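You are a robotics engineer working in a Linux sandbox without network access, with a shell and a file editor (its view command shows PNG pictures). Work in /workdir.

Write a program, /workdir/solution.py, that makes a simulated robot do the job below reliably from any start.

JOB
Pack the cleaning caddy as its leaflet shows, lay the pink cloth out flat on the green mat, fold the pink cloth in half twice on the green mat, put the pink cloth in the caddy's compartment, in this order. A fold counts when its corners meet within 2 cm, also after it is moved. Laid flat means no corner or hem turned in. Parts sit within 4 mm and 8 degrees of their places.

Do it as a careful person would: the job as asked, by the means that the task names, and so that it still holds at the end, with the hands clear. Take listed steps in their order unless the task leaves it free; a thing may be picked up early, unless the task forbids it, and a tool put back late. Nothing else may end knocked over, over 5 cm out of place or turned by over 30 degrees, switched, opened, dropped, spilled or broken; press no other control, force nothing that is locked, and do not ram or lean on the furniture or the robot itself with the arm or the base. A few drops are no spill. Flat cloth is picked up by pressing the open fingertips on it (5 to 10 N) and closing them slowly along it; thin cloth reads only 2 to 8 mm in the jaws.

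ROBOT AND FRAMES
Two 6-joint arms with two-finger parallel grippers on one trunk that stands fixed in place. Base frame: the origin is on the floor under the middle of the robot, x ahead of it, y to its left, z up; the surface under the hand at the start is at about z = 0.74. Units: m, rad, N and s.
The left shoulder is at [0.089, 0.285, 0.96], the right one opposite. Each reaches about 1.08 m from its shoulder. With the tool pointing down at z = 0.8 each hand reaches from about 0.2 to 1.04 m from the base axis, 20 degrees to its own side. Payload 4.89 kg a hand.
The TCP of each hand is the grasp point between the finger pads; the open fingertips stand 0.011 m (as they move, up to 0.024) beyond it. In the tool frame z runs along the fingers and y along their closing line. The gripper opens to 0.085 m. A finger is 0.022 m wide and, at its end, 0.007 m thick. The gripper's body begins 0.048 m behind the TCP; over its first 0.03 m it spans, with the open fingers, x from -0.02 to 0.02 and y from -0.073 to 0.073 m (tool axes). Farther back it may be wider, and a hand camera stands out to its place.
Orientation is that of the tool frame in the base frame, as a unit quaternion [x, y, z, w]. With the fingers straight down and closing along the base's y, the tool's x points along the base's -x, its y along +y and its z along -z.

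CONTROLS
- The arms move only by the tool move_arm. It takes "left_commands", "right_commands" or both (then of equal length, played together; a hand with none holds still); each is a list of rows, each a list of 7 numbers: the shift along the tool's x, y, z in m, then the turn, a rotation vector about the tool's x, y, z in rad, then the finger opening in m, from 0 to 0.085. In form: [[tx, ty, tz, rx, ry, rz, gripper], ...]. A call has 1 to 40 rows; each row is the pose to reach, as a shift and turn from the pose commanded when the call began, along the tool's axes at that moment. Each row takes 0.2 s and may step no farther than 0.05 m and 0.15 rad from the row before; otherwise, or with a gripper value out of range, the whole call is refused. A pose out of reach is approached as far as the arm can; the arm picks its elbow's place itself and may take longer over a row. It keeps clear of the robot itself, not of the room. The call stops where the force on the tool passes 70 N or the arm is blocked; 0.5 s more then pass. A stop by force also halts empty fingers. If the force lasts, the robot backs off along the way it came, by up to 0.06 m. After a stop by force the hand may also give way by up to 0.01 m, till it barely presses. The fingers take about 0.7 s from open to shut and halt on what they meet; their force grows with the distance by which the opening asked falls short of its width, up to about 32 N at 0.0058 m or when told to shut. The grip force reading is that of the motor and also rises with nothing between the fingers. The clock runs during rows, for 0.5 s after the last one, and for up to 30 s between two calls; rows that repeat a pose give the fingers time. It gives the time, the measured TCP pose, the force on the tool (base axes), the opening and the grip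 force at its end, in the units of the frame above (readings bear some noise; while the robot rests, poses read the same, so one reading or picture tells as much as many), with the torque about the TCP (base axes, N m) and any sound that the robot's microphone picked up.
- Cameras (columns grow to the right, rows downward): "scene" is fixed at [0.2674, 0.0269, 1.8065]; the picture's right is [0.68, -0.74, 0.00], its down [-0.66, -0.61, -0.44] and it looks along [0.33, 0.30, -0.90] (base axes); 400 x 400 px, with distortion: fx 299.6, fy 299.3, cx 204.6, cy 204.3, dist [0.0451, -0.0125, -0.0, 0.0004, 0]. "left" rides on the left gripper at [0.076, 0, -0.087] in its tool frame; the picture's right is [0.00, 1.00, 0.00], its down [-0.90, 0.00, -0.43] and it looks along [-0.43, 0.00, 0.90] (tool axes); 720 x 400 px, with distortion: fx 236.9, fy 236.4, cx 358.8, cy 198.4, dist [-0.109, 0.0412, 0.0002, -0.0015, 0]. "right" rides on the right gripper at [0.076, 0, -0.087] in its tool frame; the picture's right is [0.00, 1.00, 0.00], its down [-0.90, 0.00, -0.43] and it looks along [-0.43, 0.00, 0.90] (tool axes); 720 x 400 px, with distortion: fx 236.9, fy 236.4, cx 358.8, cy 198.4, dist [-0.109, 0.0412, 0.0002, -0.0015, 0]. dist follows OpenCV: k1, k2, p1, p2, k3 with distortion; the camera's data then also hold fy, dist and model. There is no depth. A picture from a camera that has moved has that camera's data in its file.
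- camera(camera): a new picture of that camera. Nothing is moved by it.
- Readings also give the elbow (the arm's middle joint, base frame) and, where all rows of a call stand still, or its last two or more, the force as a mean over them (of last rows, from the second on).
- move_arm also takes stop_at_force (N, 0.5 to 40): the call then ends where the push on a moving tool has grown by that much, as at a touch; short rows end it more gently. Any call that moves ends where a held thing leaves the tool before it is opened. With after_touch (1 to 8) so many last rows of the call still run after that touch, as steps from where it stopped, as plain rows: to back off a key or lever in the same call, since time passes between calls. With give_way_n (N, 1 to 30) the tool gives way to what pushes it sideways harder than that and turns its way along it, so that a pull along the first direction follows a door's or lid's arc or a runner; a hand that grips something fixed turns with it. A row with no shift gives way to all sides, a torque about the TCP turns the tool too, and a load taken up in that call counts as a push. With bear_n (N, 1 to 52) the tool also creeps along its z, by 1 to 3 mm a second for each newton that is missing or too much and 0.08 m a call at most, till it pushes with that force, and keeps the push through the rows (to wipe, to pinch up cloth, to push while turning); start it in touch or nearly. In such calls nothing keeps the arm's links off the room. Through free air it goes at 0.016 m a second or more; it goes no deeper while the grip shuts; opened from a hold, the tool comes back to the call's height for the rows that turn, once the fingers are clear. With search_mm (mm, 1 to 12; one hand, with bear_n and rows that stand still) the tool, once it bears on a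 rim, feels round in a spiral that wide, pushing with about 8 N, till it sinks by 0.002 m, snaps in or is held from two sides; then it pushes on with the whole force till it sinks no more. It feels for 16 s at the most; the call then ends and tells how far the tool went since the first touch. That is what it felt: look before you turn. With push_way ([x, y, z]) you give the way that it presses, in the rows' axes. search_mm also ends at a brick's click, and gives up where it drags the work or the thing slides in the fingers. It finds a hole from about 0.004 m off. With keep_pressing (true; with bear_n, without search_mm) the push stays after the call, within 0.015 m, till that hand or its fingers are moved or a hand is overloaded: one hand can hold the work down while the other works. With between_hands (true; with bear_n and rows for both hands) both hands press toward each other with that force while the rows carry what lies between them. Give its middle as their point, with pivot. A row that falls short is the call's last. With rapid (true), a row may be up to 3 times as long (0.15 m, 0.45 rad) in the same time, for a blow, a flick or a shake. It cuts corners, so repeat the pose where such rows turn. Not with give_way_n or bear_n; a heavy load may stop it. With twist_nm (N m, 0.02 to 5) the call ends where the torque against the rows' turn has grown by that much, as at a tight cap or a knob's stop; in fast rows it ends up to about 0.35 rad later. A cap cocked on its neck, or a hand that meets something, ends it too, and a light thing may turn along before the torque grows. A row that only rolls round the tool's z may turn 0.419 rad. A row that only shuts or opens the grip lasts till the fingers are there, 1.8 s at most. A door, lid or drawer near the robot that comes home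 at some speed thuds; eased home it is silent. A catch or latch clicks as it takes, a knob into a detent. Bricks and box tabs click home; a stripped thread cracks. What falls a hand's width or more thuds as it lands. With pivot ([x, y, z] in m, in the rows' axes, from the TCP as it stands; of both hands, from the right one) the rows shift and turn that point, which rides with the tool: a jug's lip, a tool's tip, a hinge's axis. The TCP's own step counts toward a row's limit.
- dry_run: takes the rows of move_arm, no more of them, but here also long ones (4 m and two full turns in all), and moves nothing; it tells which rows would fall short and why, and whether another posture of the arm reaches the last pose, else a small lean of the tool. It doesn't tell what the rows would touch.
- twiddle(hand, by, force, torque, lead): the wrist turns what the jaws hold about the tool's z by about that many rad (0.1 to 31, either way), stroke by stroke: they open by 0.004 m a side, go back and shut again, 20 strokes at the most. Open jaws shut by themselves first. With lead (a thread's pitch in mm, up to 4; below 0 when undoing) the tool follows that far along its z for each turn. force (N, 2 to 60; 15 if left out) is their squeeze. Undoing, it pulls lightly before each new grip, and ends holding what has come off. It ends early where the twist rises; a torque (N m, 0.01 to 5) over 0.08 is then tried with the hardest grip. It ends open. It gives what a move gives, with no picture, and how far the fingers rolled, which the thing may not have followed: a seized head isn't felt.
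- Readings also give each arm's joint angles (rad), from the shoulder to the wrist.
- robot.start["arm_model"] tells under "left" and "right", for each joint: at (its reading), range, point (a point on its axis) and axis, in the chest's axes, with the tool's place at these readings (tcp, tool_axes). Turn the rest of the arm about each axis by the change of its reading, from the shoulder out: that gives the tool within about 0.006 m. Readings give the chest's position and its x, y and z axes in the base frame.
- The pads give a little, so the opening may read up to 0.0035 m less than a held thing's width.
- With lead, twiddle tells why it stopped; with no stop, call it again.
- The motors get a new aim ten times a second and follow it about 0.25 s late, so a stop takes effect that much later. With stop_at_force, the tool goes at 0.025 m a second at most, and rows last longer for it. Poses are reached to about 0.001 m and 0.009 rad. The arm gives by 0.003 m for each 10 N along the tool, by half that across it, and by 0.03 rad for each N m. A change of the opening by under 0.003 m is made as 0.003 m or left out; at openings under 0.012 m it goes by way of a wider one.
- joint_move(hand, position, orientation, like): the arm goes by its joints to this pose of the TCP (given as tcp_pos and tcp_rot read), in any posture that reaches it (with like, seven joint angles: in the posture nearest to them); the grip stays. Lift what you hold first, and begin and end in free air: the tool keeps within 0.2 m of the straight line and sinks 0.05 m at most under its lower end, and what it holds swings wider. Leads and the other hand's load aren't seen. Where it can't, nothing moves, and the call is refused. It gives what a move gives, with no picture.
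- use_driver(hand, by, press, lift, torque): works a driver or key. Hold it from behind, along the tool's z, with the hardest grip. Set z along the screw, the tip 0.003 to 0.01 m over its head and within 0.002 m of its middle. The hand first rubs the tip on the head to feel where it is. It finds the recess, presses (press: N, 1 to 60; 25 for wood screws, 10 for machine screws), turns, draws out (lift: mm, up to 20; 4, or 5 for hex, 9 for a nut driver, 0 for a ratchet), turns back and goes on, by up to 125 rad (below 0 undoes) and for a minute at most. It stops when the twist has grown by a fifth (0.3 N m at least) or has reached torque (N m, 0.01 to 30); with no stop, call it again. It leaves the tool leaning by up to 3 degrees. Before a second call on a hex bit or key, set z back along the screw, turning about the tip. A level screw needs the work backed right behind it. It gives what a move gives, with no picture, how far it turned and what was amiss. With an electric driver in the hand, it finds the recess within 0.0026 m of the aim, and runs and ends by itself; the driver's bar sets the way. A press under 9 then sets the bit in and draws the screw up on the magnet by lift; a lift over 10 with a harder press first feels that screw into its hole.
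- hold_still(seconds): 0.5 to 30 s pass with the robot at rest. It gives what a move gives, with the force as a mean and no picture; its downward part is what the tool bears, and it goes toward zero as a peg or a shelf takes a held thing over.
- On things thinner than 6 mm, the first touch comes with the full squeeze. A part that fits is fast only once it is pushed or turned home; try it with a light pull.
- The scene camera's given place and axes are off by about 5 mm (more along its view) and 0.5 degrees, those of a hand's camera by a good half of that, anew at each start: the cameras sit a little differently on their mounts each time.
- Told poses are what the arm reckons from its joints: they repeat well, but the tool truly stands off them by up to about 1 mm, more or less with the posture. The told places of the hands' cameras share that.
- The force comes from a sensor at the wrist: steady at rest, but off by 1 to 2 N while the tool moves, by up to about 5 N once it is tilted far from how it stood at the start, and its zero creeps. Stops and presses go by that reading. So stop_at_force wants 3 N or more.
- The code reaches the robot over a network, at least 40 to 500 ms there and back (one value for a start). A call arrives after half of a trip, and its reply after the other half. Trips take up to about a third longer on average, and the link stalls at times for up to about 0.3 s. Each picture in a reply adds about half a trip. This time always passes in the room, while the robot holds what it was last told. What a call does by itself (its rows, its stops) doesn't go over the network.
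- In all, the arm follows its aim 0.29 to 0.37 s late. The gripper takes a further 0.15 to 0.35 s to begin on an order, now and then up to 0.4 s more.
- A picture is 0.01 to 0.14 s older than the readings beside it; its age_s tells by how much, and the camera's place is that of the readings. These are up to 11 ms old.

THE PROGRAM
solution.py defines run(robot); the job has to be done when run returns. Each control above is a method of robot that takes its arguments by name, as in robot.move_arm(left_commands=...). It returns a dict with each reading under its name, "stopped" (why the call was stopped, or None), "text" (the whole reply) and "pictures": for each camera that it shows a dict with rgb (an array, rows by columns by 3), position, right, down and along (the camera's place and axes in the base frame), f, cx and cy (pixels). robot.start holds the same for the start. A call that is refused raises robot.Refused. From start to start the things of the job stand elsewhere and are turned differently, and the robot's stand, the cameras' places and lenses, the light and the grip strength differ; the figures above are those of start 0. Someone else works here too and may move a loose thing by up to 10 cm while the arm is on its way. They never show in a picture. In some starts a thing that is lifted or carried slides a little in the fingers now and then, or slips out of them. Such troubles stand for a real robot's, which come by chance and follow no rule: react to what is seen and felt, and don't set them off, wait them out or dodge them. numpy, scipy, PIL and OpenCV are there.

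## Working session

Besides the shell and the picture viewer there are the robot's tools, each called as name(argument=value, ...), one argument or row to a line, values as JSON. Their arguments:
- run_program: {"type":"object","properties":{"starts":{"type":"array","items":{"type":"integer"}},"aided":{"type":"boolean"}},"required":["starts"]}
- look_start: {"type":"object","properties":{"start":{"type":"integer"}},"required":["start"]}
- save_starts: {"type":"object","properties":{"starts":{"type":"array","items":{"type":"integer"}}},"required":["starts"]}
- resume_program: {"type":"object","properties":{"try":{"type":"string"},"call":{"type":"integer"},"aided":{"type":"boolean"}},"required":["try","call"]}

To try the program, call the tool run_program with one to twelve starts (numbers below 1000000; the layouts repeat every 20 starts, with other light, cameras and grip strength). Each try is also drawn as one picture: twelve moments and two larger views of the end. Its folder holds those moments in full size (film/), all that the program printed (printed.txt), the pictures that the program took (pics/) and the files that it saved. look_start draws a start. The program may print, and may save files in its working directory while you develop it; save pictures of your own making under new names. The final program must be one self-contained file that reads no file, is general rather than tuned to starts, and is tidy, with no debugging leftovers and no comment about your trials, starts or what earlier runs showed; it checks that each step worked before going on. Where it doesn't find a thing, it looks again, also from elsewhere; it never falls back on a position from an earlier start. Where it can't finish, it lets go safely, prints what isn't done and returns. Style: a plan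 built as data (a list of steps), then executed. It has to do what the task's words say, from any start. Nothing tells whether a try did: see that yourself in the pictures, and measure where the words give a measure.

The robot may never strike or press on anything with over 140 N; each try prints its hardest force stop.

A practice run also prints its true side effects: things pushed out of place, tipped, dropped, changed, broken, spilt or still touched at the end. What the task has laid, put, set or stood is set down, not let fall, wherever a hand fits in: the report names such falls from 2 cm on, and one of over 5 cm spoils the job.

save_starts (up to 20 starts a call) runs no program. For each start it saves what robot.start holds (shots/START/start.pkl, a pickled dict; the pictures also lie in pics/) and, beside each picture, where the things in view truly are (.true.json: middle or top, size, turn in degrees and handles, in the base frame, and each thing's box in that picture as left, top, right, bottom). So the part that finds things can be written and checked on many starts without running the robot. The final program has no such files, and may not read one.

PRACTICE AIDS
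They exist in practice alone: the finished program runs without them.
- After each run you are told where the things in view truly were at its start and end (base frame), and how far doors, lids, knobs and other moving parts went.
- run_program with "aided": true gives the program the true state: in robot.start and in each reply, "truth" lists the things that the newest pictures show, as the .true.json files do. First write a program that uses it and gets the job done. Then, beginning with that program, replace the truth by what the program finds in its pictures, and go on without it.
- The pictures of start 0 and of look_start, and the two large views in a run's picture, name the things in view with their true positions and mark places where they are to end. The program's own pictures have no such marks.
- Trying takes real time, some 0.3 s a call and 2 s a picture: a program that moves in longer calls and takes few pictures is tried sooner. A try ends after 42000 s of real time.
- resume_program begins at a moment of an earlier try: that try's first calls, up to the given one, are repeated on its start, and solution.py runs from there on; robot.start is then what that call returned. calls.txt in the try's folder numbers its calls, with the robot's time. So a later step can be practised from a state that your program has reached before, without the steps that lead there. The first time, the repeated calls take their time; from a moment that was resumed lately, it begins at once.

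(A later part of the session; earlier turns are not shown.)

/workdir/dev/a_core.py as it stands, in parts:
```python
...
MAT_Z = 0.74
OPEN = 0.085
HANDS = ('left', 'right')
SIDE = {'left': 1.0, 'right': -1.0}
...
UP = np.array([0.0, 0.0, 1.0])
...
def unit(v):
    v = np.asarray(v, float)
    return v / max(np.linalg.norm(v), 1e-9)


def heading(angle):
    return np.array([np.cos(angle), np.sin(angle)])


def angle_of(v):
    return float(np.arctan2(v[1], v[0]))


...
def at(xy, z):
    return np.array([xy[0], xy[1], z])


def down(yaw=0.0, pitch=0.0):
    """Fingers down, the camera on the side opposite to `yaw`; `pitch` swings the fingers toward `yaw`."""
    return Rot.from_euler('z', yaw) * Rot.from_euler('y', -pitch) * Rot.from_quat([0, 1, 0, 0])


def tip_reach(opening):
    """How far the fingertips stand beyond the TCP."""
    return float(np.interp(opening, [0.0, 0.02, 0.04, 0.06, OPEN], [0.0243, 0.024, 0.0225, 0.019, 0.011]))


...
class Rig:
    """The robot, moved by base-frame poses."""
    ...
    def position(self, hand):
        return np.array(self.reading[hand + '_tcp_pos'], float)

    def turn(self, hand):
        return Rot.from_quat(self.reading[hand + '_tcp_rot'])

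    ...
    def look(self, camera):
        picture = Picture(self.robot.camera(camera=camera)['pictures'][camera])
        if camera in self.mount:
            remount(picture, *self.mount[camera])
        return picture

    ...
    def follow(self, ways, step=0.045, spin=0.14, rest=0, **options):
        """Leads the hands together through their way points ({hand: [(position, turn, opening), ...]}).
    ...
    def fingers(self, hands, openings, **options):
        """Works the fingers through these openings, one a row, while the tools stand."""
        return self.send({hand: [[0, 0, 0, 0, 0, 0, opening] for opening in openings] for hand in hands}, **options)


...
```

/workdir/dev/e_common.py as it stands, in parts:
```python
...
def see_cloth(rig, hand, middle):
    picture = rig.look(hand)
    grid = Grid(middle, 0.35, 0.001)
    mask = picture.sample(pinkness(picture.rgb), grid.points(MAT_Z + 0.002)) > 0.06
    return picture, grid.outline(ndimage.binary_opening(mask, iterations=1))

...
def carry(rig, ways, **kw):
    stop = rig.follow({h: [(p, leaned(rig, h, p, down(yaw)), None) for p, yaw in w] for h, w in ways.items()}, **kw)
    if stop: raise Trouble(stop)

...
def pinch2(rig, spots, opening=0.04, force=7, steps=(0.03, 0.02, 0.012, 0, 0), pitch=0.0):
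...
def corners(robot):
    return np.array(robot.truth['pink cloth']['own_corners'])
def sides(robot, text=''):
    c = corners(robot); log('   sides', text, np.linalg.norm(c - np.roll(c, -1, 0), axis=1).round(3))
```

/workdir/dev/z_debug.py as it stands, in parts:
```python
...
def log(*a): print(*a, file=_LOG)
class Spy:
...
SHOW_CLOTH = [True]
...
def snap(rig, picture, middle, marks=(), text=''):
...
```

```bash
cd /workdir && cat dev/z_debug.py dev/e_common.py dev/e3.py && cat dev/snaps.py dev/mont.py dev/camlib.py
```

```text
# ---------------------------------------------------------------- debugging aids
import time, pickle
MODEL = {'left': {'at': [-0.21502, -0.09809, 0.0, 1.86785, 1.77238, 1.56957, -0.21433], 'range': [[-2.96706, 2.96706], [-1.65806, 1.95477], [0.0, 0.0], [0.03491, 2.86234], [-1.15192, 4.76475], [-2.96706, 2.96706], [-3.05433, 3.05433]], 'point': [[0.06, 0.42, 0.0], [0.0894, 0.2852, 0.0], [0.0894, 0.2852, 0.0], [0.0208, 0.4043, 0.423], [0.3962, 0.4863, 0.3455], [0.4233, 0.3622, 0.3455], [0.5213, 0.3835, 0.2458]], 'axis': [[0.0, 0.0, -1.0], [-0.2133, 0.977, 0.0], [0.0, 0.0, 0.0], [-0.2133, 0.977, 0.0], [0.2133, -0.977, 0.0], [0.977, 0.2133, 0.0029], [-0.003, 0.0006, 1.0]], 'slides': [False, False, False, False, False, False, False], 'tcp': [0.5218, 0.3834, 0.1038], 'tool_axes': [[-1.0, -0.0007, -0.003], [-0.0007, 1.0, -0.0006], [0.003, -0.0006, -1.0]]}, 'right': {'at': [0.47578, 0.366, 0.0, 1.45491, 1.82143, 1.57097, 0.47543], 'range': [[-2.96706, 2.96706], [-1.65806, 1.95477], [0.0, 0.0], [0.03491, 2.86234], [-1.15192, 4.76475], [-2.96706, 2.96706], [-3.05433, 3.05433]], 'point': [[0.06, -0.42, 0.0], [-0.0032, -0.2973, 0.0], [-0.0032, -0.2973, 0.0], [0.192, -0.3441, 0.3968], [0.5296, -0.1702, 0.2998], [0.4715, -0.0573, 0.2998], [0.5604, -0.0115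, 0.1998]], 'axis': [[0.0, 0.0, 1.0], [-0.458, 0.8889, 0.0], [0.0, 0.0, 0.0], [-0.458, 0.8889, 0.0], [0.458, -0.8889, 0.0], [-0.8889, -0.458, -0.0005], [0.0005, 0.0, -1.0]], 'slides': [False, False, False, False, False, False, False], 'tcp': [0.5605, -0.0115, 0.0578], 'tool_axes': [[-1.0, -0.0003, -0.0005], [-0.0003, 1.0, 0.0], [0.0005, 0.0, -1.0]]}}
_LOG = open('log.txt', 'w', buffering=1)
def log(*a): print(*a, file=_LOG)
class Spy:
    def __init__(s, robot):
        s._r = robot; s.start = robot.start; s.Refused = robot.Refused; s.truth = {t['name']: t for t in robot.start.get('truth') or []}; s.n = 0; s.clock = 0
        s.resumed = 'arm_model' not in s.start
        if 'left_tcp_pos' not in s.start: s.start = s.hold_still(seconds=0.5)
        s.start = dict(s.start); s.start.setdefault('arm_model', MODEL)
    def __getattr__(s, name):
        f = getattr(s._r, name)
        def call(**kw):
            t = time.time(); r = f(**kw); s.n += 1
            for x in r.get('truth') or []: s.truth[x['name']] = x
            if 'clock' in r:
                s.clock = r['clock']
                hs = [h for h in HANDS if h + '_commands' in kw or kw.get('hand') == h] or HANDS
                log('#%d t=%.1f' % (s.n, r['clock']), *['%s%s F%s w%.4f' % (h[0], r[h + '_tcp_pos'], r[h + '_contact_force'], r[h + '_grip_width']) for h in hs],
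                      *['%s=%s' % (k, v) for k, v in kw.items() if 'commands' not in k and k != 'push_way'], ('STOP ' + r['stopped'][:150]) if r['stopped'] else '', *[l for l in r['text'].split('\n') if 'sound' in l or 'heard' in l or 'felt' in l], '(%.0fs)' % (time.time() - t))
            elif name == 'camera':
                c = [x for x in r.get('truth') or [] if x['name'] == 'pink cloth']
                log('#%d pic %s' % (s.n, kw['camera']), *(['cloth', c[0]['own_corners'], 'open', c[0]['lies_open'], 'top', c[0]['top_z']] if c and SHOW_CLOTH[0] else []))
            return r
        return call
SHOW_CLOTH = [True]
SHOT = [0]
def snap(rig, picture, middle, marks=(), text=''):
    g = Grid(middle, 0.25, 0.001)
    im = picture.sample(picture.rgb, g.points(MAT_Z + 0.002))[:, :, ::-1].copy()
    px = lambda p: tuple(int(round(v)) for v in ((np.asarray(p)[:2] - g.low) / g.cell)[::-1])
    c = getattr(rig.robot, 'truth', {}).get('pink cloth')
    for i, p in enumerate(c['own_corners'] if c else []):
        q = picture.on_level(picture.project(p), MAT_Z)[0]
        cv2.circle(im, px(q), 4, [(255, 0, 0), (0, 255, 255), (255, 255, 0), (0, 0, 0)][i], 1)
    for p in marks: cv2.drawMarker(im, px(p), (255, 255, 255), cv2.MARKER_CROSS, 9)
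    im = im[::-1, ::-1].copy()
    cv2.putText(im, '%d %s' % (getattr(rig.robot, 'n', 0), text), (4, 18), 0, 0.55, (0, 255, 255), 2)
    SHOT[0] += 1
    cv2.imwrite('snap_%02d.jpg' % SHOT[0], im)
def pinkness(rgb):
    r, g, b = np.moveaxis(cv2.GaussianBlur(rgb, (0, 0), 0.7).astype(np.float32), -1, 0)
    return np.minimum((r - g) / (r + g + b + 25), np.minimum(3 * (b - g) / (r + g + b + 25) + 0.03, (r - b) / (r + g + b + 25) + 0.06))

def see_cloth(rig, hand, middle):
    picture = rig.look(hand)
    grid = Grid(middle, 0.35, 0.001)
    mask = picture.sample(pinkness(picture.rgb), grid.points(MAT_Z + 0.002)) > 0.06
    return picture, grid.outline(ndimage.binary_opening(mask, iterations=1))

def bend_at(line, index, span=0.035):
    d = np.linalg.norm(line - line[index], axis=1); n = len(line)
    order = (index + np.arange(n)) % n
    ahead = order[np.argmax(d[order] > span)]; behind = order[::-1][np.argmax(d[order[::-1]] > span)]
    a, b = unit(line[ahead] - line[index]), unit(line[behind] - line[index])
    return np.arccos(np.clip(a @ b, -1, 1)), -unit(a + b)

def leaned(rig, hand, position, turn):
    out = unit(at(position[:2] - rig.arms[hand].points[0, :2], 0))
    leans = Rot.from_rotvec(np.arange(0, 1.2, 0.08)[:, None] * np.cross(out, UP)) * turn
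    ok = rig.arms[hand].solve(np.tile(position + 0.01 * out, (len(leans), 1)), leans)[1]
    if not ok.any(): raise Trouble('out of reach %s' % position)
    return leans[int(np.argmax(ok))]

def carry(rig, ways, **kw):
    stop = rig.follow({h: [(p, leaned(rig, h, p, down(yaw)), None) for p, yaw in w] for h, w in ways.items()}, **kw)
    if stop: raise Trouble(stop)

def pinch(rig, hand, xy, yaw, opening=0.036, force=7):
    for pitch in np.arange(0, 0.6, 0.08):
        if rig.arms[hand].reaches(at(xy + 0.01 * unit(xy - rig.arms[hand].points[0, :2]), MAT_Z + 0.03), down(yaw, pitch)): break
    else: raise Trouble('pinch out of reach')
    R = down(yaw, pitch); z = R.apply(UP)
    low = at(xy, MAT_Z + 0.012 + 0.011 * np.sin(pitch)) - z * tip_reach(opening)
    rig.follow({hand: [(low - 0.09 * z, R, opening), (low - 0.02 * z, R, opening), (low, R, opening)]})
    rig.fingers([hand], [opening] * 5 + [0.028, 0.02, 0.012, 0, 0], bear_n=force, push_way=R.inv().apply(-UP).tolist())

def pinch2(rig, spots, opening=0.04, force=7, steps=(0.03, 0.02, 0.012, 0, 0), pitch=0.0):
    ways = {}
    for hand, (xy, yaw) in spots.items():
        R = down(yaw, pitch); z = R.apply(UP)
        low = at(xy, MAT_Z + 0.009 + 0.011 * abs(np.sin(pitch))) - z * tip_reach(opening)
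        ways[hand] = [(low - 0.07 * z, R, opening), (low - 0.015 * z, R, opening), (low, R, opening)]
    rig.follow(ways)
    rig.fingers(list(spots), [opening] * 4 + list(steps), bear_n=force)

def corners(robot):
    return np.array(robot.truth['pink cloth']['own_corners'])
def sides(robot, text=''):
    c = corners(robot); log('   sides', text, np.linalg.norm(c - np.roll(c, -1, 0), axis=1).round(3))
def run(robot):
    robot = Spy(robot); rig = Rig(robot)
    c = corners(robot)[:, :2]
    k = np.pi / 4
    pinch2(rig, {'left': (c[0] - 0.028 * heading(k), k), 'right': (c[3] - 0.028 * heading(-k), -k)})
    rig.look('left'); rig.look('right')
    L, R = rig.position('left'), rig.position('right')
    both = lambda dx, z: {'left': [(at(L[:2] + [dx, 0], z), None, None)], 'right': [(at(R[:2] + [dx, 0], z), None, None)]}
    rig.follow(both(-0.1, 1.1), rest=2); rig.look('scene'); sides(robot, 'hang')
    def shake(pts):
        ways = {h: [] for h in HANDS}
        for dx, z in pts:
            for h, w in both(dx, z).items(): ways[h] += w
        rig.follow(ways, step=0.149, rapid=True, rest=3); rig.look('scene'); sides(robot, 'shake')
    shake([(-0.1, 1.22), (-0.1, 1.22), (-0.1, 1.08), (-0.1, 1.08), (-0.1, 1.22), (-0.1, 1.22), (-0.1, 1.08)])
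    shake([(-0.03, 1.1), (-0.17, 1.1), (-0.17, 1.1), (-0.03, 1.1), (-0.03, 1.1), (-0.17, 1.1), (-0.17, 1.1), (-0.1, 1.1)])
    rig.follow(both(-0.3, 1.05)); rig.look('scene')
    w = {h: both(-0.3, 1.01)[h] + both(-0.25, 0.99)[h] + both(0.0, 0.772)[h] for h in HANDS}
    rig.follow(w, step=0.03)
    rig.fingers(HANDS, [0.04])
    rig.follow({k: [(rig.position(k) + [0, 0, 0.08], None, OPEN)] for k in HANDS})
    mid = np.array([0.59, -0.02])
    carry(rig, {'right': [(np.array([0.45, -0.29, 1.03]), 0)], 'left': [(at(mid + [-0.02, 0.02], 1.08), 0)]})
    pic, line = see_cloth(rig, 'left', mid); sides(robot)
    snap(rig, pic, mid, [], 'flat')
import sys,glob,cv2,numpy as np
# usage: snaps.py size maxcols dir...
size=int(sys.argv[1]); mc=int(sys.argv[2]); rows=[]
for d in sys.argv[3:]:
    ims=[cv2.resize(cv2.imread(f),(size,size),interpolation=cv2.INTER_AREA) for f in sorted(glob.glob(d+'/**/snap_*.jpg',recursive=True))]
    for im in ims: cv2.putText(im,d.split('/')[-1],(4,size-6),0,0.45,(255,255,255),1)
    rows+=[ims[i:i+mc] for i in range(0,len(ims),mc)]
n=max(map(len,rows))
cv2.imwrite('/workdir/my/a.png',np.vstack([np.hstack(r+[np.zeros((size,size,3),np.uint8)]*(n-len(r))) for r in rows]))
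import sys,glob,cv2,numpy as np,os
# usage: mont.py rundir [cols] [scale] [first] [last] [filter]
d=sys.argv[1]; cols=int(sys.argv[2]) if len(sys.argv)>2 else 3; sc=float(sys.argv[3]) if len(sys.argv)>3 else 0.9
fs=sorted(f for f in glob.glob(d+'/pics/*.png') if not os.path.basename(f).startswith('000'))
if len(sys.argv)>6: fs=[f for f in fs if sys.argv[6] in os.path.basename(f)]
if len(sys.argv)>5: fs=fs[int(sys.argv[4]):int(sys.argv[5]) or None]
ims=[]
for f in fs:
    im=cv2.imread(f)
    if 'scene' not in f: im=cv2.rotate(im,cv2.ROTATE_180)
    t=np.zeros((400,720,3),np.uint8); t[:,:im.shape[1]]=im
    cv2.putText(t,os.path.basename(f),(5,390),0,0.7,(0,255,255),2); ims.append(t)
while len(ims)%cols: ims.append(np.zeros_like(ims[0]))
cv2.imwrite('/workdir/my/a.png',cv2.resize(np.vstack([np.hstack(ims[i:i+cols]) for i in range(0,len(ims),cols)]),None,fx=sc,fy=sc,interpolation=cv2.INTER_AREA))
import numpy as np, cv2, json
def load(path):
    d = json.load(open(path + '.json'))
    d = {k: (np.array(v) if isinstance(v, list) else v) for k, v in d.items()}
    d['rgb'] = cv2.imread(path + '.png')[:, :, ::-1].copy()
    return d
def project(c, P):
    P = np.asarray(P, float); q = (P - c['position']) @ np.array([c['right'], c['down'], c['along']]).T
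    x, y = q[..., 0] / q[..., 2], q[..., 1] / q[..., 2]
    k1, k2, p1, p2, k3 = c['dist']; r2 = x * x + y * y; g = 1 + r2 * (k1 + r2 * (k2 + r2 * k3))
    return np.stack([c['f'] * (x * g + 2 * p1 * x * y + p2 * (r2 + 2 * x * x)) + c['cx'], c['fy'] * (y * g + p1 * (r2 + 2 * y * y) + 2 * p2 * x * y) + c['cy']], -1)
def rays(c, uv):
    K = np.array([[c['f'], 0, c['cx']], [0, c['fy'], c['cy']], [0, 0, 1]])
    n = cv2.undistortPointsIter(np.asarray(uv, float).reshape(-1, 1, 2), K, np.asarray(c['dist'], float), None, None, (3, 60, 1e-9)).reshape(-1, 2)
    return np.c_[n, np.ones(len(n))] @ np.array([c['right'], c['down'], c['along']])
def onplane(c, uv, z):
    d = rays(c, uv); return c['position'] + d * ((z - c['position'][2]) / d[:, 2:3])
def ortho(c, z, x0, x1, y0, y1, res):
    xs = np.arange(x1, x0, -res); ys = np.arange(y1, y0, -res)
    X, Y = np.meshgrid(xs, ys, indexing='ij')
    uv = project(c, np.stack([X, Y, np.full_like(X, z)], -1)).astype(np.float32)
    return cv2.remap(c['rgb'], uv[..., 0], uv[..., 1], cv2.INTER_CUBIC)
```

```bash
cd /workdir && cat dev/e2.py
```

```text
def pinkness(rgb):
    r, g, b = np.moveaxis(cv2.GaussianBlur(rgb, (0, 0), 0.7).astype(np.float32), -1, 0)
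    return np.minimum((r - g) / (r + g + b + 25), np.minimum(3 * (b - g) / (r + g + b + 25) + 0.03, (r - b) / (r + g + b + 25) + 0.06))

def see_cloth(rig, hand, middle):
    picture = rig.look(hand)
    grid = Grid(middle, 0.35, 0.001)
    mask = picture.sample(pinkness(picture.rgb), grid.points(MAT_Z + 0.002)) > 0.06
    return picture, grid.outline(ndimage.binary_opening(mask, iterations=1))

def bend_at(line, index, span=0.035):
    d = np.linalg.norm(line - line[index], axis=1); n = len(line)
    order = (index + np.arange(n)) % n
    ahead = order[np.argmax(d[order] > span)]; behind = order[::-1][np.argmax(d[order[::-1]] > span)]
    a, b = unit(line[ahead] - line[index]), unit(line[behind] - line[index])
    return np.arccos(np.clip(a @ b, -1, 1)), -unit(a + b)

def leaned(rig, hand, position, turn):
    out = unit(at(position[:2] - rig.arms[hand].points[0, :2], 0))
    leans = Rot.from_rotvec(np.arange(0, 1.2, 0.08)[:, None] * np.cross(out, UP)) * turn
    ok = rig.arms[hand].solve(np.tile(position + 0.01 * out, (len(leans), 1)), leans)[1]
    if not ok.any(): raise Trouble('out of reach %s' % position)
    return leans[int(np.argmax(ok))]

def carry(rig, ways, **kw):
    stop = rig.follow({h: [(p, leaned(rig, h, p, down(yaw)), None) for p, yaw in w] for h, w in ways.items()}, **kw)
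    if stop: raise Trouble(stop)

def pinch(rig, hand, xy, yaw, opening=0.036, force=7):
    for pitch in np.arange(0, 0.6, 0.08):
        if rig.arms[hand].reaches(at(xy + 0.01 * unit(xy - rig.arms[hand].points[0, :2]), MAT_Z + 0.03), down(yaw, pitch)): break
    else: raise Trouble('pinch out of reach')
    R = down(yaw, pitch); z = R.apply(UP)
    low = at(xy, MAT_Z + 0.012 + 0.011 * np.sin(pitch)) - z * tip_reach(opening)
    rig.follow({hand: [(low - 0.09 * z, R, opening), (low - 0.02 * z, R, opening), (low, R, opening)]})
    rig.fingers([hand], [opening] * 5 + [0.028, 0.02, 0.012, 0, 0], bear_n=force, push_way=R.inv().apply(-UP).tolist())

def run(robot):
    robot = Spy(robot); rig = Rig(robot)
    o = np.array(robot.truth["caddy's compartment"]['top'][:2]) - [0.71, 0.373]
    mid = o + [0.64, 0.03]
    carry(rig, {'right': [(at(o + [0.5, -0.25], 1.05), 0)]})
    carry(rig, {'left': [(at(o + [0.73, 0.08], 1.06), 0)]})
    pic, line = see_cloth(rig, 'left', mid + [0.1, 0])
    centre = line.mean(0); i = int(np.argmax(np.linalg.norm(line - centre, axis=1)))
    ang, out = bend_at(line, i); p = line[i] - 0.02 * out
    snap(rig, pic, mid + [0.1, 0], [line[i], p], 'pile %.0f' % np.degrees(ang))
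    h = min(HANDS, key=lambda k: np.linalg.norm(p - rig.arms[k].points[0, :2])); f = OTHER[h]; s = SIDE[h]
    rest = lambda k: at(o + [0.5, 0.03 + SIDE[k] * 0.27], 1.03)
    if h == 'right': carry(rig, {'left': [(rest('left'), 0)]})
    pinch(rig, h, p, angle_of(out))
    x = o[0] + 0.60; y0 = mid[1] - s * 0.17
    if h == 'left': carry(rig, {'right': [(at(o + [0.45, -0.42], 1.1), 0)]})
    else: carry(rig, {'left': [(at(o + [0.36, 0.42], 1.15), 0)]})
    carry(rig, {h: [(at(p, 0.86), angle_of(out)), (at(o + [0.72, 0.0], 1.12), s * 0.6), (at([x, y0], 1.15), s * 1.5), (at([x, y0], 1.15), s * 1.5), (at([x, y0 + s * 0.04], 1.10), s * 1.5), (at([x, y0 + s * 0.13], 1.06), s * 1.5), (at([x, y0 + s * 0.42], 0.81), s * 1.5)]}, step=0.035)
    carry(rig, {f: [(at([x - 0.03, mid[1] - s * 0.06], 1.05), 0)]})
    pic, line = see_cloth(rig, f, mid)
    A = rig.position(h)[:2]
    d = np.linalg.norm(line - A, axis=1); C = line[np.argmax(d)]
    side = np.abs(cross2(unit(C - A), line - A)) * (d > 0.23)
    i = int(np.argmax(side + 0.15 * d)); Q = line[i]; out = unit(Q - A); q = Q - 0.015 * out - 0.008 * np.sign(cross2(C - A, Q - A)) * np.array([-out[1], out[0]])
    snap(rig, pic, mid, [C, Q, q], 'kite %.3f' % d.max())
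    pinch(rig, f, q, angle_of(out))
    span = np.linalg.norm(rig.position(h) - rig.position(f)) - 0.005
    both = lambda x, z, yaw, span=span, y=mid[1]: {k: [(at([x, y + SIDE[k] * span / 2], z), SIDE[k] * yaw)] for k in HANDS}
    def seq(*ws): return {k: sum((w[k] for w in ws), []) for k in HANDS}
    first = {k: [(rig.position(k) + [0, 0, 0.1], angle_of(out) if k == f else s * 1.5)] for k in HANDS}
    carry(rig, seq(first, both(o[0] + 0.68, 1.03, 1.4), both(o[0] + 0.80, 1.04, 1.4)), step=0.035, rest=2)
    rig.look('scene')
    carry(rig, seq(both(o[0] + 0.77, 1.0, 1.4), both(o[0] + 0.69, 0.96, 1.4), both(o[0] + 0.49, 0.785, 1.4)), step=0.035)
    Q = rig.position(f)[:2]; A = rig.position(h)[:2]
    rig.fingers([f], [0.04])
    rig.follow({f: [(rig.position(f) + [0, 0, 0.08], None, OPEN)]})
    carry(rig, {f: [(at([o[0] + 0.64, mid[1] - s * 0.08], 1.05), 0)]})
    pic, line = see_cloth(rig, f, mid)
    d = np.linalg.norm(line - A, axis=1)
    i = int(np.argmax(np.abs(cross2(unit(Q - A), line - A)) - 0.3 * np.maximum(d - 0.27, 0)))
    ang, out = bend_at(line, i); p = line[i] - 0.02 * out
    snap(rig, pic, mid, [line[i], p], 'chord %.3f %.0f' % (d[i], np.degrees(ang)))
    pinch(rig, f, p, angle_of(out))
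    first = {k: [(rig.position(k) + [0, 0, 0.08], angle_of(out) if k == f else s * 1.4)] for k in HANDS}
    span = 0.24
    carry(rig, seq(first, both(o[0] + 0.56, 1.0, 0.9, 0.22), both(o[0] + 0.46, 1.05, 0.8, span)), step=0.035, rest=2)
    rig.look('scene')
    carry(rig, seq(both(o[0] + 0.46, 1.02, 0.8, span), both(o[0] + 0.53, 0.98, 0.8, span), both(o[0] + 0.76, 0.772, 0.8, span)), step=0.03)
    rig.fingers(HANDS, [0.04])
    rig.follow({k: [(rig.position(k) + [0, 0, 0.08], None, OPEN)] for k in HANDS})
    carry(rig, {'right': [(rest('right'), 0)], 'left': [(at(mid + [-0.02, 0.02], 1.08), 0)]})
    pic, line = see_cloth(rig, 'left', mid)
    snap(rig, pic, mid, [], 'flat')
```

View /workdir/start0/pics/000_scene.png

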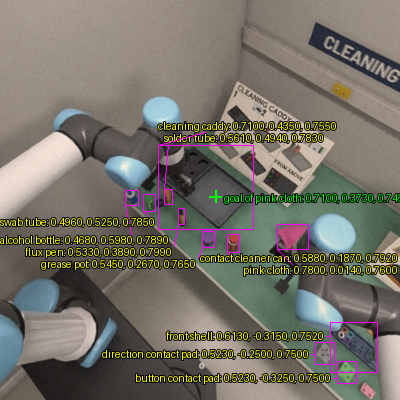

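```bash
cd /workdir && ls runs/009_start19 runs/009_start19/* && cat runs/009_start19/log.txt && cat runs/009_start19/calls.txt | cut -c1-200 && cat shots/0/pics/000_left.true.json | head -c 3500
```

```text
runs/009_start19/calls.txt
runs/009_start19/film.png
runs/009_start19/log.txt
runs/009_start19/printed.txt
runs/009_start19/snap_01.jpg
runs/009_start19/solution.py

runs/009_start19:
calls.txt
film
film.png
log.txt
pics
printed.txt
snap_01.jpg
solution.py

runs/009_start19/film:
00_82s.png
01_93s.png
02_93s.png
03_97s.png
04_100s.png
05_100s.png
06_103s.png
07_103s.png
08_105s.png
09_111s.png
10_111s.png
11_116s.png

runs/009_start19/pics:
040_left.json
040_left.png
044_left.json
044_left.png
045_right.json
045_right.png
047_scene.json
047_scene.png
049_scene.json
049_scene.png
051_scene.json
051_scene.png
053_scene.json
053_scene.png
059_left.json
059_left.png
#1 t=85.2 l[0.7162, 0.0946, 0.7718] F[0.0, 0.1, 0.1] w0.0400 r[0.7077, -0.1487, 0.7709] F[0.7, -0.2, 0.5] w0.0400  (6s)
#2 t=93.5 l[0.7165, 0.0939, 0.7658] F[0.0, -0.7, 7.5] w0.0029 r[0.7077, -0.1478, 0.7654] F[0.5, 1.6, 8.0] w0.0029 bear_n=7  (71s)
#3 pic left cloth [[0.736, 0.112, 0.742], [0.46, 0.121, 0.744], [0.519, -0.105, 0.741], [0.722, -0.171, 0.753]] open 0.77 top 0.767
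#4 pic right cloth [[0.736, 0.112, 0.742], [0.46, 0.121, 0.744], [0.519, -0.105, 0.741], [0.722, -0.171, 0.753]] open 0.77 top 0.767
#5 t=96.7 l[0.6178, 0.0925, 1.0971] F[0.2, -0.3, -0.6] w0.0029 r[0.6079, -0.1487, 1.0969] F[-0.3, -0.3, -0.1] w0.0029  (31s)
#6 pic scene cloth [[0.636, 0.109, 1.073], [0.637, 0.092, 0.836], [0.631, -0.163, 0.848], [0.622, -0.171, 1.085]] open 0.14 top 1.086
   sides hang [0.238 0.255 0.237 0.281]
#7 t=99.8 l[0.6166, 0.0934, 1.08] F[0.7, -0.8, -0.4] w0.0029 r[0.6077, -0.1475, 1.0799] F[0.3, 0.9, -0.1] w0.0029 rapid=True  (31s)
#8 pic scene cloth [[0.635, 0.11, 1.056], [0.625, 0.092, 0.816], [0.601, -0.17, 0.827], [0.622, -0.17, 1.068]] open 0.15 top 1.069
   sides shake [0.241 0.263 0.242 0.281]
#9 t=103.1 l[0.6164, 0.094, 1.1002] F[0.1, -1.2, -0.1] w0.0029 r[0.6083, -0.1475, 1.0993] F[-0.2, 0.8, -0.3] w0.0029 rapid=True  (31s)
#10 pic scene cloth [[0.635, 0.111, 1.076], [0.602, 0.098, 0.834], [0.573, -0.179, 0.844], [0.622, -0.17, 1.088]] open 0.18 top 1.088
   sides shake [0.245 0.279 0.249 0.282]
#11 t=105.3 l[0.4166, 0.0937, 1.05] F[0.4, -1.5, -0.2] w0.0029 r[0.4064, -0.1483, 1.0501] F[-0.1, 0.8, 0.5] w0.0029  (27s)
#12 pic scene cloth [[0.435, 0.111, 1.026], [0.419, 0.101, 0.785], [0.4, -0.182, 0.793], [0.421, -0.171, 1.039]] open 0.13 top 1.039
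#13 t=109.5 l[0.7155, 0.0948, 0.7708] F[-0.1, -1.2, -0.4] w0.0029 r[0.709, -0.1475, 0.7722] F[-0.7, 0.7, -0.1] w0.0029  (57s)
#14 t=111.2 l[0.7154, 0.0947, 0.7708] F[0.5, -0.2, 0.3] w0.0397 r[0.7088, -0.1476, 0.7721] F[-0.6, -0.7, 0.0] w0.0397  (22s)
#15 t=113.2 l[0.7152, 0.0949, 0.851] F[0.4, -0.3, -0.2] w0.0848 r[0.7076, -0.1479, 0.8523] F[0.2, -0.6, 0.0] w0.0851  (14s)
#16 t=115.6 l[0.5705, -0.0009, 1.0798] F[0.6, -0.6, -0.2] w0.0848 r[0.4504, -0.29, 1.0292] F[0.2, -0.6, 0.3] w0.0851  (9s)
#17 pic left cloth [[0.742, 0.106, 0.741], [0.455, 0.116, 0.744], [0.453, -0.177, 0.741], [0.735, -0.175, 0.744]] open 0.95 top 0.753
   sides  [0.287 0.293 0.282 0.281]
1 1.8 s move_arm
2 4.6 s move_arm
3 4.8 s camera
4 7.4 s move_arm
5 10.9 s move_arm
6 19.3 s move_arm
7 21.2 s move_arm
8 29.3 s move_arm
9 32.2 s move_arm
10 32.3 s camera
11 36.6 s move_arm
12 40.9 s move_arm
13 45.0 s move_arm
14 45.2 s camera
15 48.8 s move_arm
16 50.5 s move_arm
17 52.4 s move_arm
18 55.2 s move_arm
19 55.4 s camera
20 58.3 s move_arm
21 66.5 s move_arm
22 71.3 s move_arm
23 71.5 s camera
24 75.6 s move_arm
25 77.3 s move_arm
26 79.2 s move_arm
27 82.0 s move_arm
28 82.1 s camera
29 85.2 s move_arm
30 93.5 s move_arm
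31 93.6 s camera
32 93.8 s camera
33 96.7 s move_arm
34 96.9 s camera
35 99.8 s move_arm
36 100.0 s camera
37 103.1 s move_arm
38 103.4 s camera
39 105.3 s move_arm
40 105.4 s camera
41 109.5 s move_arm
42 111.2 s move_arm
43 113.2 s move_arm
44 115.6 s move_arm
45 115.8 s camera
{"time_s": 0.0, "things": [{"name": "alcohol bottle", "centre": [0.468, 0.598, 0.789], "size": [0.034, 0.034, 0.098], "yaw": -179.0, "tilt": 0, "foot_top_z": [0.74, 0.838], "box": [477, 95, 526, 123]}, {"name": "contact cleaner can", "centre": [0.588, 0.187, 0.792], "size": [0.038, 0.038, 0.104], "yaw": 20.0, "tilt": 0, "foot_top_z": [0.74, 0.844], "box": [216, 163, 264, 206]}, {"name": "swab tube", "centre": [0.496, 0.525, 0.785], "size": [0.032, 0.032, 0.09], "yaw": 4.0, "tilt": 0, "foot_top_z": [0.74, 0.83], "box": [435, 112, 476, 142]}, {"name": "flux pen", "centre": [0.533, 0.389, 0.799], "size": [0.017, 0.017, 0.118], "yaw": -90.0, "tilt": 0, "foot_top_z": [0.74, 0.858], "box": [358, 138, 371, 167]}, {"name": "grease pot", "centre": [0.545, 0.267, 0.765], "size": [0.044, 0.044, 0.05], "yaw": 113.0, "tilt": 0, "foot_top_z": [0.74, 0.79], "box": [272, 138, 306, 170]}, {"name": "solder tube", "centre": [0.561, 0.494, 0.783], "size": [0.023, 0.023, 0.086], "yaw": -114.0, "tilt": 0, "foot_top_z": [0.74, 0.826], "box": [415, 153, 443, 182]}, {"name": "pink cloth", "centre": [0.78, 0.014, 0.76], "corners": [[0.706, -0.011, 0.755], [0.876, -0.089, 0.741], [0.892, -0.041, 0.764], [0.747, 0.102, 0.746]], "top_z": 0.809, "own_corners": [[0.758, -0.008, 0.741], [0.719, 0.051, 0.759], [0.707, 0.01, 0.761], [0.876, -0.089, 0.741]], "lies_open": 0.24, "box": [156, 225, 229, 298]}, {"name": "caddy's compartment", "top": [0.71, 0.373, 0.745], "size": [0.198, 0.198], "yaw": 90.0}, {"name": "direction contact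 pad", "centre": [0.523, -0.25, 0.75], "size": [0.038, 0.046, 0.004], "yaw": -90.0, "tilt": 0, "foot_top_z": [0.748, 0.752], "box": [-61, 118, 8, 152]}, {"name": "cleaning caddy", "centre": [0.71, 0.435, 0.755], "size": [0.33, 0.206, 0.03], "yaw": -90.0, "tilt": 0, "foot_top_z": [0.74, 0.77], "box": [296, 182, 479, 277]}, {"name": "menu key", "centre": [0.773, -0.215, 0.747], "size": [0.015, 0.01, 0.014], "yaw": -90.0, "tilt": 0, "foot_top_z": [0.74, 0.754], "box": [89, 249, 101, 255]}, {"name": "direction key", "centre": [0.713, -0.265, 0.747], "size": [0.03, 0.03, 0.015], "yaw": -90.0, "tilt": 0, "foot_top_z": [0.74, 0.755], "box": [39, 223, 68, 238]}, {"name": "front shell", "centre": [0.613, -0.315, 0.752], "size": [0.168, 0.058, 0.023], "yaw": -90.0, "tilt": 0, "foot_top_z": [0.74, 0.763], "box": [-66, 168, 53, 202]}, {"name": "button contact pad", "centre": [0.523, -0.325, 0.75], "size": [0.038, 0.046, 0.004], "yaw": -90.0, "tilt": 0, "foot_top_z": [0.748, 0.752]}, {"name": "menu key", "centre": [0.773, -0.265, 0.747], "size": [0.015, 0.01, 0.014], "yaw": -90.0, "tilt": 0, "foot_top_z": [0.74, 0.754], "box": [63, 249, 78, 256]}]}
```

```bash
cd /workdir && cat > dev/e4.py <<'EOF'
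def tip_pose(tip, R, opening=0.0):
    return tip - R.apply(UP) * tip_reach(opening)
def show(robot, text):
    log('   ', text, corners(robot).round(3).tolist())
def run(robot):
    robot = Spy(robot); rig = Rig(robot)
    rig.look('left')
    c = corners(robot)[:, :2]
    k = np.pi / 4
    src = {'left': c[0], 'right': c[3]}; dst = {'left': c[1], 'right': c[2]}
    spot = {h: src[h] - 0.026 * heading(SIDE[h] * k) for h in HANDS}
    rig.follow({h: [(at(spot[h], 0.9), down(SIDE[h] * k), 0.04)] for h in HANDS})
    pinch2(rig, {h: (spot[h], SIDE[h] * k) for h in HANDS})
    rig.look('left'); rig.look('right')
    ways = {}
    for h in HANDS:
        a = spot[h]; b = dst[h] - 0.026 * heading(SIDE[h] * 3 * k)
        w = []
        for t in np.linspace(0, 1, 13)[1:]:
            xy = a + (b - a) * (1 - np.cos(np.pi * t)) / 2
            z = MAT_Z + 0.004 + 0.012 * t + 0.085 * np.sin(np.pi * t)
            R = down(SIDE[h] * k)
            if h == 'left': R = Rot.from_euler('y', -0.8 * t) * R
            w.append((tip_pose(at(xy, z), R), R, None))
        ways[h] = w
    rig.follow(ways, rest=1); show(robot, 'live?')
    rig.look('left'); rig.look('right'); rig.look('scene')
    rig.fingers(HANDS, [0.03])
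    rig.look('left'); rig.look('right')
    rig.follow({h: [(rig.position(h) + [-0.03, 0, 0.02], None, None), (rig.position(h) + [-0.04, 0, 0.1], None, OPEN)] for h in HANDS})
    mid = np.array([0.55, -0.03])
    carry(rig, {'right': [(np.array([0.45, -0.29, 1.0]), 0)], 'left': [(at(mid + [-0.0, 0.0], 0.96), 0)]})
    pic, line = see_cloth(rig, 'left', mid); sides(robot)
    snap(rig, pic, mid, [], 'fold1')
EOF
cat dev/a_core.py dev/z_debug.py dev/e_common.py dev/e4.py > solution.py
```

```text
(no output)
```

resume_program(
  try="runs/009_start19",
  call=45,
  aided=true,
)

```text
start 19: the program ran to its end; ended at 142 s after 16 calls; force stops 0; side effects: none; picture: runs/010_start19/film.png
truly, at the start (base frame, m): alcohol bottle middle [0.504, 0.42, 0.789], turned -70.0 degrees; contact cleaner can middle [0.488, 0.181, 0.792], turned -43.0 degrees; swab tube middle [0.46, 0.535, 0.785], turned 162.0 degrees; flux pen middle [0.483, 0.339, 0.799], turned -90.0 degrees; grease pot middle [0.463, 0.277, 0.765], turned -107.0 degrees; solder tube middle [0.44, 0.449, 0.783], turned -91.0 degrees; pink cloth middle [0.655, -0.044, 0.758], its own corners [[0.617, -0.074, 0.741], [0.6, 0.005, 0.75], [0.568, -0.04, 0.752], [0.794, -0.105, 0.753]], 25% lying open; green mat top [0.748, -0.062, 0.74], turned 90.0 degrees; caddy's compartment top [0.66, 0.323, 0.745], turned 90.0 degrees; direction contact pad middle [0.473, -0.3, 0.75], turned -90.0 degrees; cleaning caddy middle [0.66, 0.385, 0.755], turned -90.0 degrees; menu key middle [0.723, -0.265, 0.747], turned -90.0 degrees; direction key middle [0.663, -0.315, 0.747], turned -90.0 degrees; front shell middle [0.563, -0.365, 0.752], turned -90.0 degrees; menu key middle [0.723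, -0.315, 0.747], turned -90.0 degrees; button contact pad middle [0.473, -0.375, 0.75], turned -90.0 degrees
truly, at the end (base frame, m): alcohol bottle middle [0.504, 0.42, 0.789], turned -70.0 degrees; contact cleaner can middle [0.488, 0.181, 0.792], turned -43.0 degrees; swab tube middle [0.46, 0.535, 0.785], turned 162.0 degrees; flux pen middle [0.483, 0.339, 0.799], turned -90.0 degrees; grease pot middle [0.463, 0.277, 0.765], turned -107.0 degrees; solder tube middle [0.44, 0.449, 0.783], turned -91.0 degrees; pink cloth middle [0.502, -0.035, 0.744], its own corners [[0.49, 0.097, 0.756], [0.465, 0.117, 0.742], [0.452, -0.175, 0.741], [0.419, -0.162, 0.771]], 47% lying open; green mat top [0.748, -0.062, 0.74], turned 90.0 degrees; caddy's compartment top [0.66, 0.323, 0.745], turned 90.0 degrees; direction contact pad middle [0.473, -0.3, 0.75], turned -90.0 degrees; button contact pad middle [0.473, -0.375, 0.75], turned -90.0 degrees; front shell middle [0.563, -0.365, 0.752], turned -90.0 degrees; menu contact pad middle [0.473, -0.445, 0.75], turned -90.0 degrees; direction key middle [0.663, -0.315, 0.747], turned -90.0 degrees; menu key middle [0.723, -0.265, 0.747], turned -90.0 degrees; menu key middle [0.723, -0.315, 0.747], turned -90.0 degrees
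```

```bash
cd /workdir && cat runs/010_start19/log.txt | cut -c1-220; python dev/mont.py runs/010_start19 3 0.75 2 0
```

```text
#1 pic left cloth [[0.742, 0.106, 0.741], [0.455, 0.116, 0.744], [0.453, -0.177, 0.741], [0.735, -0.175, 0.744]] open 0.95 top 0.753
#2 t=118.7 l[0.7228, 0.0877, 0.8986] F[0.2, 0.2, 0.2] w0.0397 r[0.7167, -0.157, 0.8997] F[0.2, -0.7, -0.7] w0.0403  (5s)
#3 t=120.5 l[0.7243, 0.0882, 0.772] F[1.0, -0.4, 0.4] w0.0397 r[0.7172, -0.1567, 0.7717] F[0.3, -0.7, 0.0] w0.0403  (4s)
#4 t=129.4 l[0.7246, 0.0868, 0.7657] F[0.1, -2.7, 5.7] w0.0029 r[0.7173, -0.1561, 0.7654] F[0.7, 0.9, 6.4] w0.0032 bear_n=7  (80s)
#5 pic left cloth [[0.743, 0.104, 0.742], [0.468, 0.118, 0.744], [0.456, -0.177, 0.742], [0.73, -0.169, 0.756]] open 0.88 top 0.756
#6 pic right cloth [[0.743, 0.104, 0.742], [0.468, 0.118, 0.744], [0.456, -0.177, 0.742], [0.73, -0.169, 0.756]] open 0.88 top 0.756
#7 t=134.0 l[0.4542, 0.0975, 0.7724] F[2.3, -7.5, 0.0] w0.0029 r[0.4699, -0.1586, 0.7779] F[0.3, 6.0, 0.2] w0.0029  (53s)
    live? [[0.483, 0.111, 0.766], [0.464, 0.116, 0.742], [0.452, -0.175, 0.741], [0.484, -0.172, 0.765]]
#8 pic left cloth [[0.483, 0.111, 0.766], [0.464, 0.116, 0.742], [0.452, -0.175, 0.741], [0.484, -0.172, 0.765]] open 0.43 top 0.769
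#9 pic right cloth [[0.483, 0.111, 0.766], [0.464, 0.116, 0.742], [0.452, -0.175, 0.741], [0.484, -0.172, 0.765]] open 0.43 top 0.769
#10 pic scene cloth [[0.483, 0.111, 0.766], [0.464, 0.116, 0.742], [0.452, -0.175, 0.741], [0.484, -0.172, 0.765]] open 0.43 top 0.769
#11 t=136.6 l[0.454, 0.0979, 0.7728] F[2.3, -0.4, -0.5] w0.0294 r[0.4698, -0.1588, 0.7784] F[-0.3, 0.1, -0.1] w0.0304  (18s)
#12 pic left cloth [[0.491, 0.101, 0.757], [0.465, 0.117, 0.742], [0.452, -0.175, 0.741], [0.486, -0.163, 0.748]] open 0.44 top 0.767
#13 pic right cloth [[0.491, 0.101, 0.757], [0.465, 0.117, 0.742], [0.452, -0.175, 0.741], [0.486, -0.163, 0.748]] open 0.44 top 0.767
#14 t=139.2 l[0.4151, 0.0981, 0.8704] F[2.4, -0.3, -0.6] w0.0851 r[0.4301, -0.1595, 0.8777] F[-0.5, -0.6, -0.6] w0.0848  (12s)
#15 t=141.7 l[0.5506, -0.0303, 0.9602] F[-0.3, 0.1, -0.4] w0.0851 r[0.4502, -0.29, 0.9999] F[0.4, -0.2, -0.5] w0.0848  (6s)
#16 pic left cloth [[0.49, 0.097, 0.756], [0.465, 0.117, 0.742], [0.452, -0.175, 0.741], [0.419, -0.162, 0.771]] open 0.47 top 0.771
   sides  [0.035 0.292 0.046 0.269]
```

View /workdir/my/a.png

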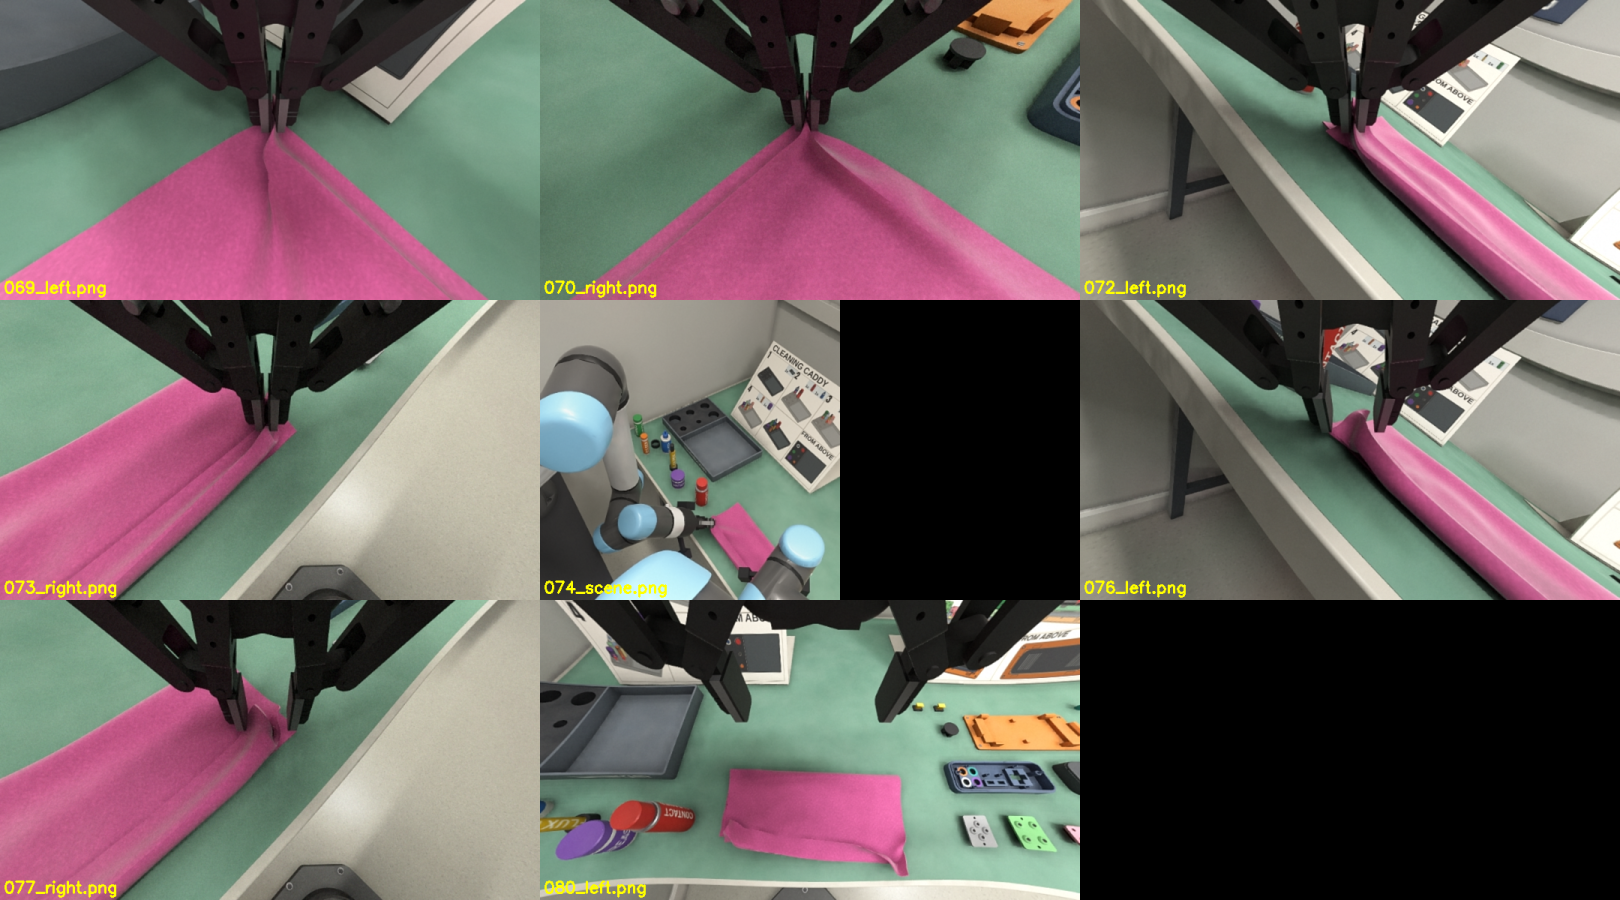

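```bash
cd /workdir && cat >> dev/e_common.py <<'EOF'
def tip_pose(tip, R, opening=0.0):
    return tip - R.apply(UP) * tip_reach(opening)
def show(robot, text):
    c = corners(robot); d = lambda i, j: round(float(np.linalg.norm(c[i] - c[j])), 3)
    log('   ', text, c.round(3).tolist(), '01', d(0, 1), '23', d(2, 3), '03', d(0, 3), '12', d(1, 2), '02', d(0, 2), '13', d(1, 3))
def drape(rig, ends, way, length, lean=0.5, lift=0.03):
    """ends: {hand: (xy, yaw)} final tip places; way: direction of travel."""
    axis = np.cross(at(way, 0), UP)
    ways = {}
    for h, (xy, yaw) in ends.items():
        R = down(yaw); w = [(tip_pose(at(rig.position(h)[:2], MAT_Z + length + lift), rig.turn(h)), None, None)]
        w.append((tip_pose(at(xy - way * (length + 0.04), MAT_Z + length + lift), R), R, None))
        w.append((tip_pose(at(xy - way * (length + 0.04), MAT_Z + length + lift), R), R, None))
        w.append((tip_pose(at(xy - way * (length + 0.02), MAT_Z + length), R), R, None))
        w.append((tip_pose(at(xy - way * (length - 0.04), MAT_Z + length - 0.035), R), R, None))
        R2 = Rot.from_rotvec(-lean * axis) * R
        w.append((tip_pose(at(xy, MAT_Z + 0.014), R2), R2, None))
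        ways[h] = w
    rig.follow({h: w[:3] for h, w in ways.items()}, step=0.03, rest=2); show(rig.robot, 'hang'); rig.look('scene')
    rig.follow({h: w[3:] for h, w in ways.items()}, step=0.025, rest=1); show(rig.robot, 'laid'); rig.look(list(ends)[0])
    rig.fingers(list(ends), [0.03]); show(rig.robot, 'opened')
    rig.follow({h: [(rig.position(h) - 0.08 * rig.turn(h).apply(UP), None, None)] for h in ends}); show(rig.robot, 'left')
EOF
cat > dev/e4.py <<'EOF'
def run(robot):
    robot = Spy(robot); rig = Rig(robot); SHOW_CLOTH[0] = False
    rig.look('left')
    c = corners(robot)[:, :2]
    k = np.pi / 2
    m = {'left': (c[0] + c[1]) / 2, 'right': (c[2] + c[3]) / 2}
    across = unit(m['left'] - m['right']); way = np.array([across[1], -across[0]])
    spot = {h: (m[h] - 0.018 * SIDE[h] * across, angle_of(SIDE[h] * across)) for h in HANDS}
    rig.follow({h: [(at(spot[h][0], 0.9), down(spot[h][1]), 0.04)] for h in HANDS})
    pinch2(rig, spot); show(robot, 'pinched')
    rig.look('left')
    drape(rig, {h: (spot[h][0] + 0.05 * way, spot[h][1]) for h in HANDS}, way, 0.14)
    mid = np.array([0.57, -0.03])
    carry(rig, {'right': [(np.array([0.45, -0.29, 1.0]), 0)], 'left': [(at(mid + [-0.0, 0.0], 0.96), 0)]})
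    pic, line = see_cloth(rig, 'left', mid); show(robot, 'fold1')
    snap(rig, pic, mid, [], 'fold1')
    (cx, cy), size, ang = cv2.minAreaRect(line.astype(np.float32)); ang = np.radians(ang) + (0 if size[0] < size[1] else k)
    log(cx, cy, size, ang)
    short = heading(ang); short = short * np.sign(short[0]); long = np.array([-short[1], short[0]])
    spot = {'left': (np.array([cx, cy]), angle_of(short))}
    rig.follow({'right': [(np.array([0.45, -0.35, 0.95]), None, None)]})
    pinch2(rig, spot, opening=0.05, steps=(0.04, 0.03, 0.02, 0.012, 0, 0)); show(robot, 'pinched'); rig.look('left')
    drape(rig, {'left': (spot['left'][0] + 0.07 * long, spot['left'][1])}, long, 0.14)
    carry(rig, {'left': [(at(mid + [-0.0, 0.0], 0.94), 0)]})
    pic, line = see_cloth(rig, 'left', mid); show(robot, 'fold2')
    snap(rig, pic, mid, [], 'fold2')
EOF
cat dev/a_core.py dev/z_debug.py dev/e_common.py dev/e4.py > solution.py
```

```text
(no output)
```

resume_program(
  try="runs/009_start19",
  call=45,
  aided=true,
)

```text
start 19: the program ran to its end; ended at 164 s after 25 calls; force stops 0; side effects: none; picture: runs/011_start19/film.png
truly, at the start (base frame, m): alcohol bottle middle [0.504, 0.42, 0.789], turned -70.0 degrees; contact cleaner can middle [0.488, 0.181, 0.792], turned -43.0 degrees; swab tube middle [0.46, 0.535, 0.785], turned 162.0 degrees; flux pen middle [0.483, 0.339, 0.799], turned -90.0 degrees; grease pot middle [0.463, 0.277, 0.765], turned -107.0 degrees; solder tube middle [0.44, 0.449, 0.783], turned -91.0 degrees; pink cloth middle [0.655, -0.044, 0.758], its own corners [[0.617, -0.074, 0.741], [0.6, 0.005, 0.75], [0.568, -0.04, 0.752], [0.794, -0.105, 0.753]], 25% lying open; green mat top [0.748, -0.062, 0.74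], turned 90.0 degrees; caddy's compartment top [0.66, 0.323, 0.745], turned 90.0 degrees; direction contact pad middle [0.473, -0.3, 0.75], turned -90.0 degrees; cleaning caddy middle [0.66, 0.385, 0.755], turned -90.0 degrees; menu key middle [0.723, -0.265, 0.747], turned -90.0 degrees; direction key middle [0.663, -0.315, 0.747], turned -90.0 degrees; front shell middle [0.563, -0.365, 0.752], turned -90.0 degrees; menu key middle [0.723, -0.315, 0.747], turned -90.0 degrees; button contact pad middle [0.473, -0.375, 0.75], turned -90.0 degrees
truly, at the end (base frame, m): alcohol bottle middle [0.504, 0.42, 0.789], turned -70.0 degrees; contact cleaner can middle [0.488, 0.181, 0.792], turned -43.0 degrees; swab tube middle [0.46, 0.535, 0.785], turned 162.0 degrees; flux pen middle [0.483, 0.339, 0.799], turned -90.0 degrees; grease pot middle [0.463, 0.277, 0.765], turned -107.0 degrees; solder tube middle [0.44, 0.449, 0.783], turned -91.0 degrees; pink cloth middle [0.584, -0.022, 0.745], its own corners [[0.519, -0.089, 0.742], [0.515, -0.081, 0.741], [0.507, -0.092, 0.749], [0.513, -0.093, 0.747]], 26% lying open; green mat top [0.748, -0.062, 0.74], turned 90.0 degrees; caddy's compartment top [0.66, 0.323, 0.745], turned 90.0 degrees; button contact pad middle [0.473, -0.375, 0.75], turned -90.0 degrees; direction contact pad middle [0.473, -0.3, 0.75], turned -90.0 degrees; menu contact pad middle [0.473, -0.445, 0.75], turned -90.0 degrees; front shell middle [0.563, -0.365, 0.752], turned -90.0 degrees; direction key middle [0.663, -0.315, 0.747], turned -90.0 degrees; pad circuit board middle [0.473, -0.58, 0.753], turned -90.0 degrees; back shell middle [0.563, -0.57, 0.748], turned -90.0 degrees
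```

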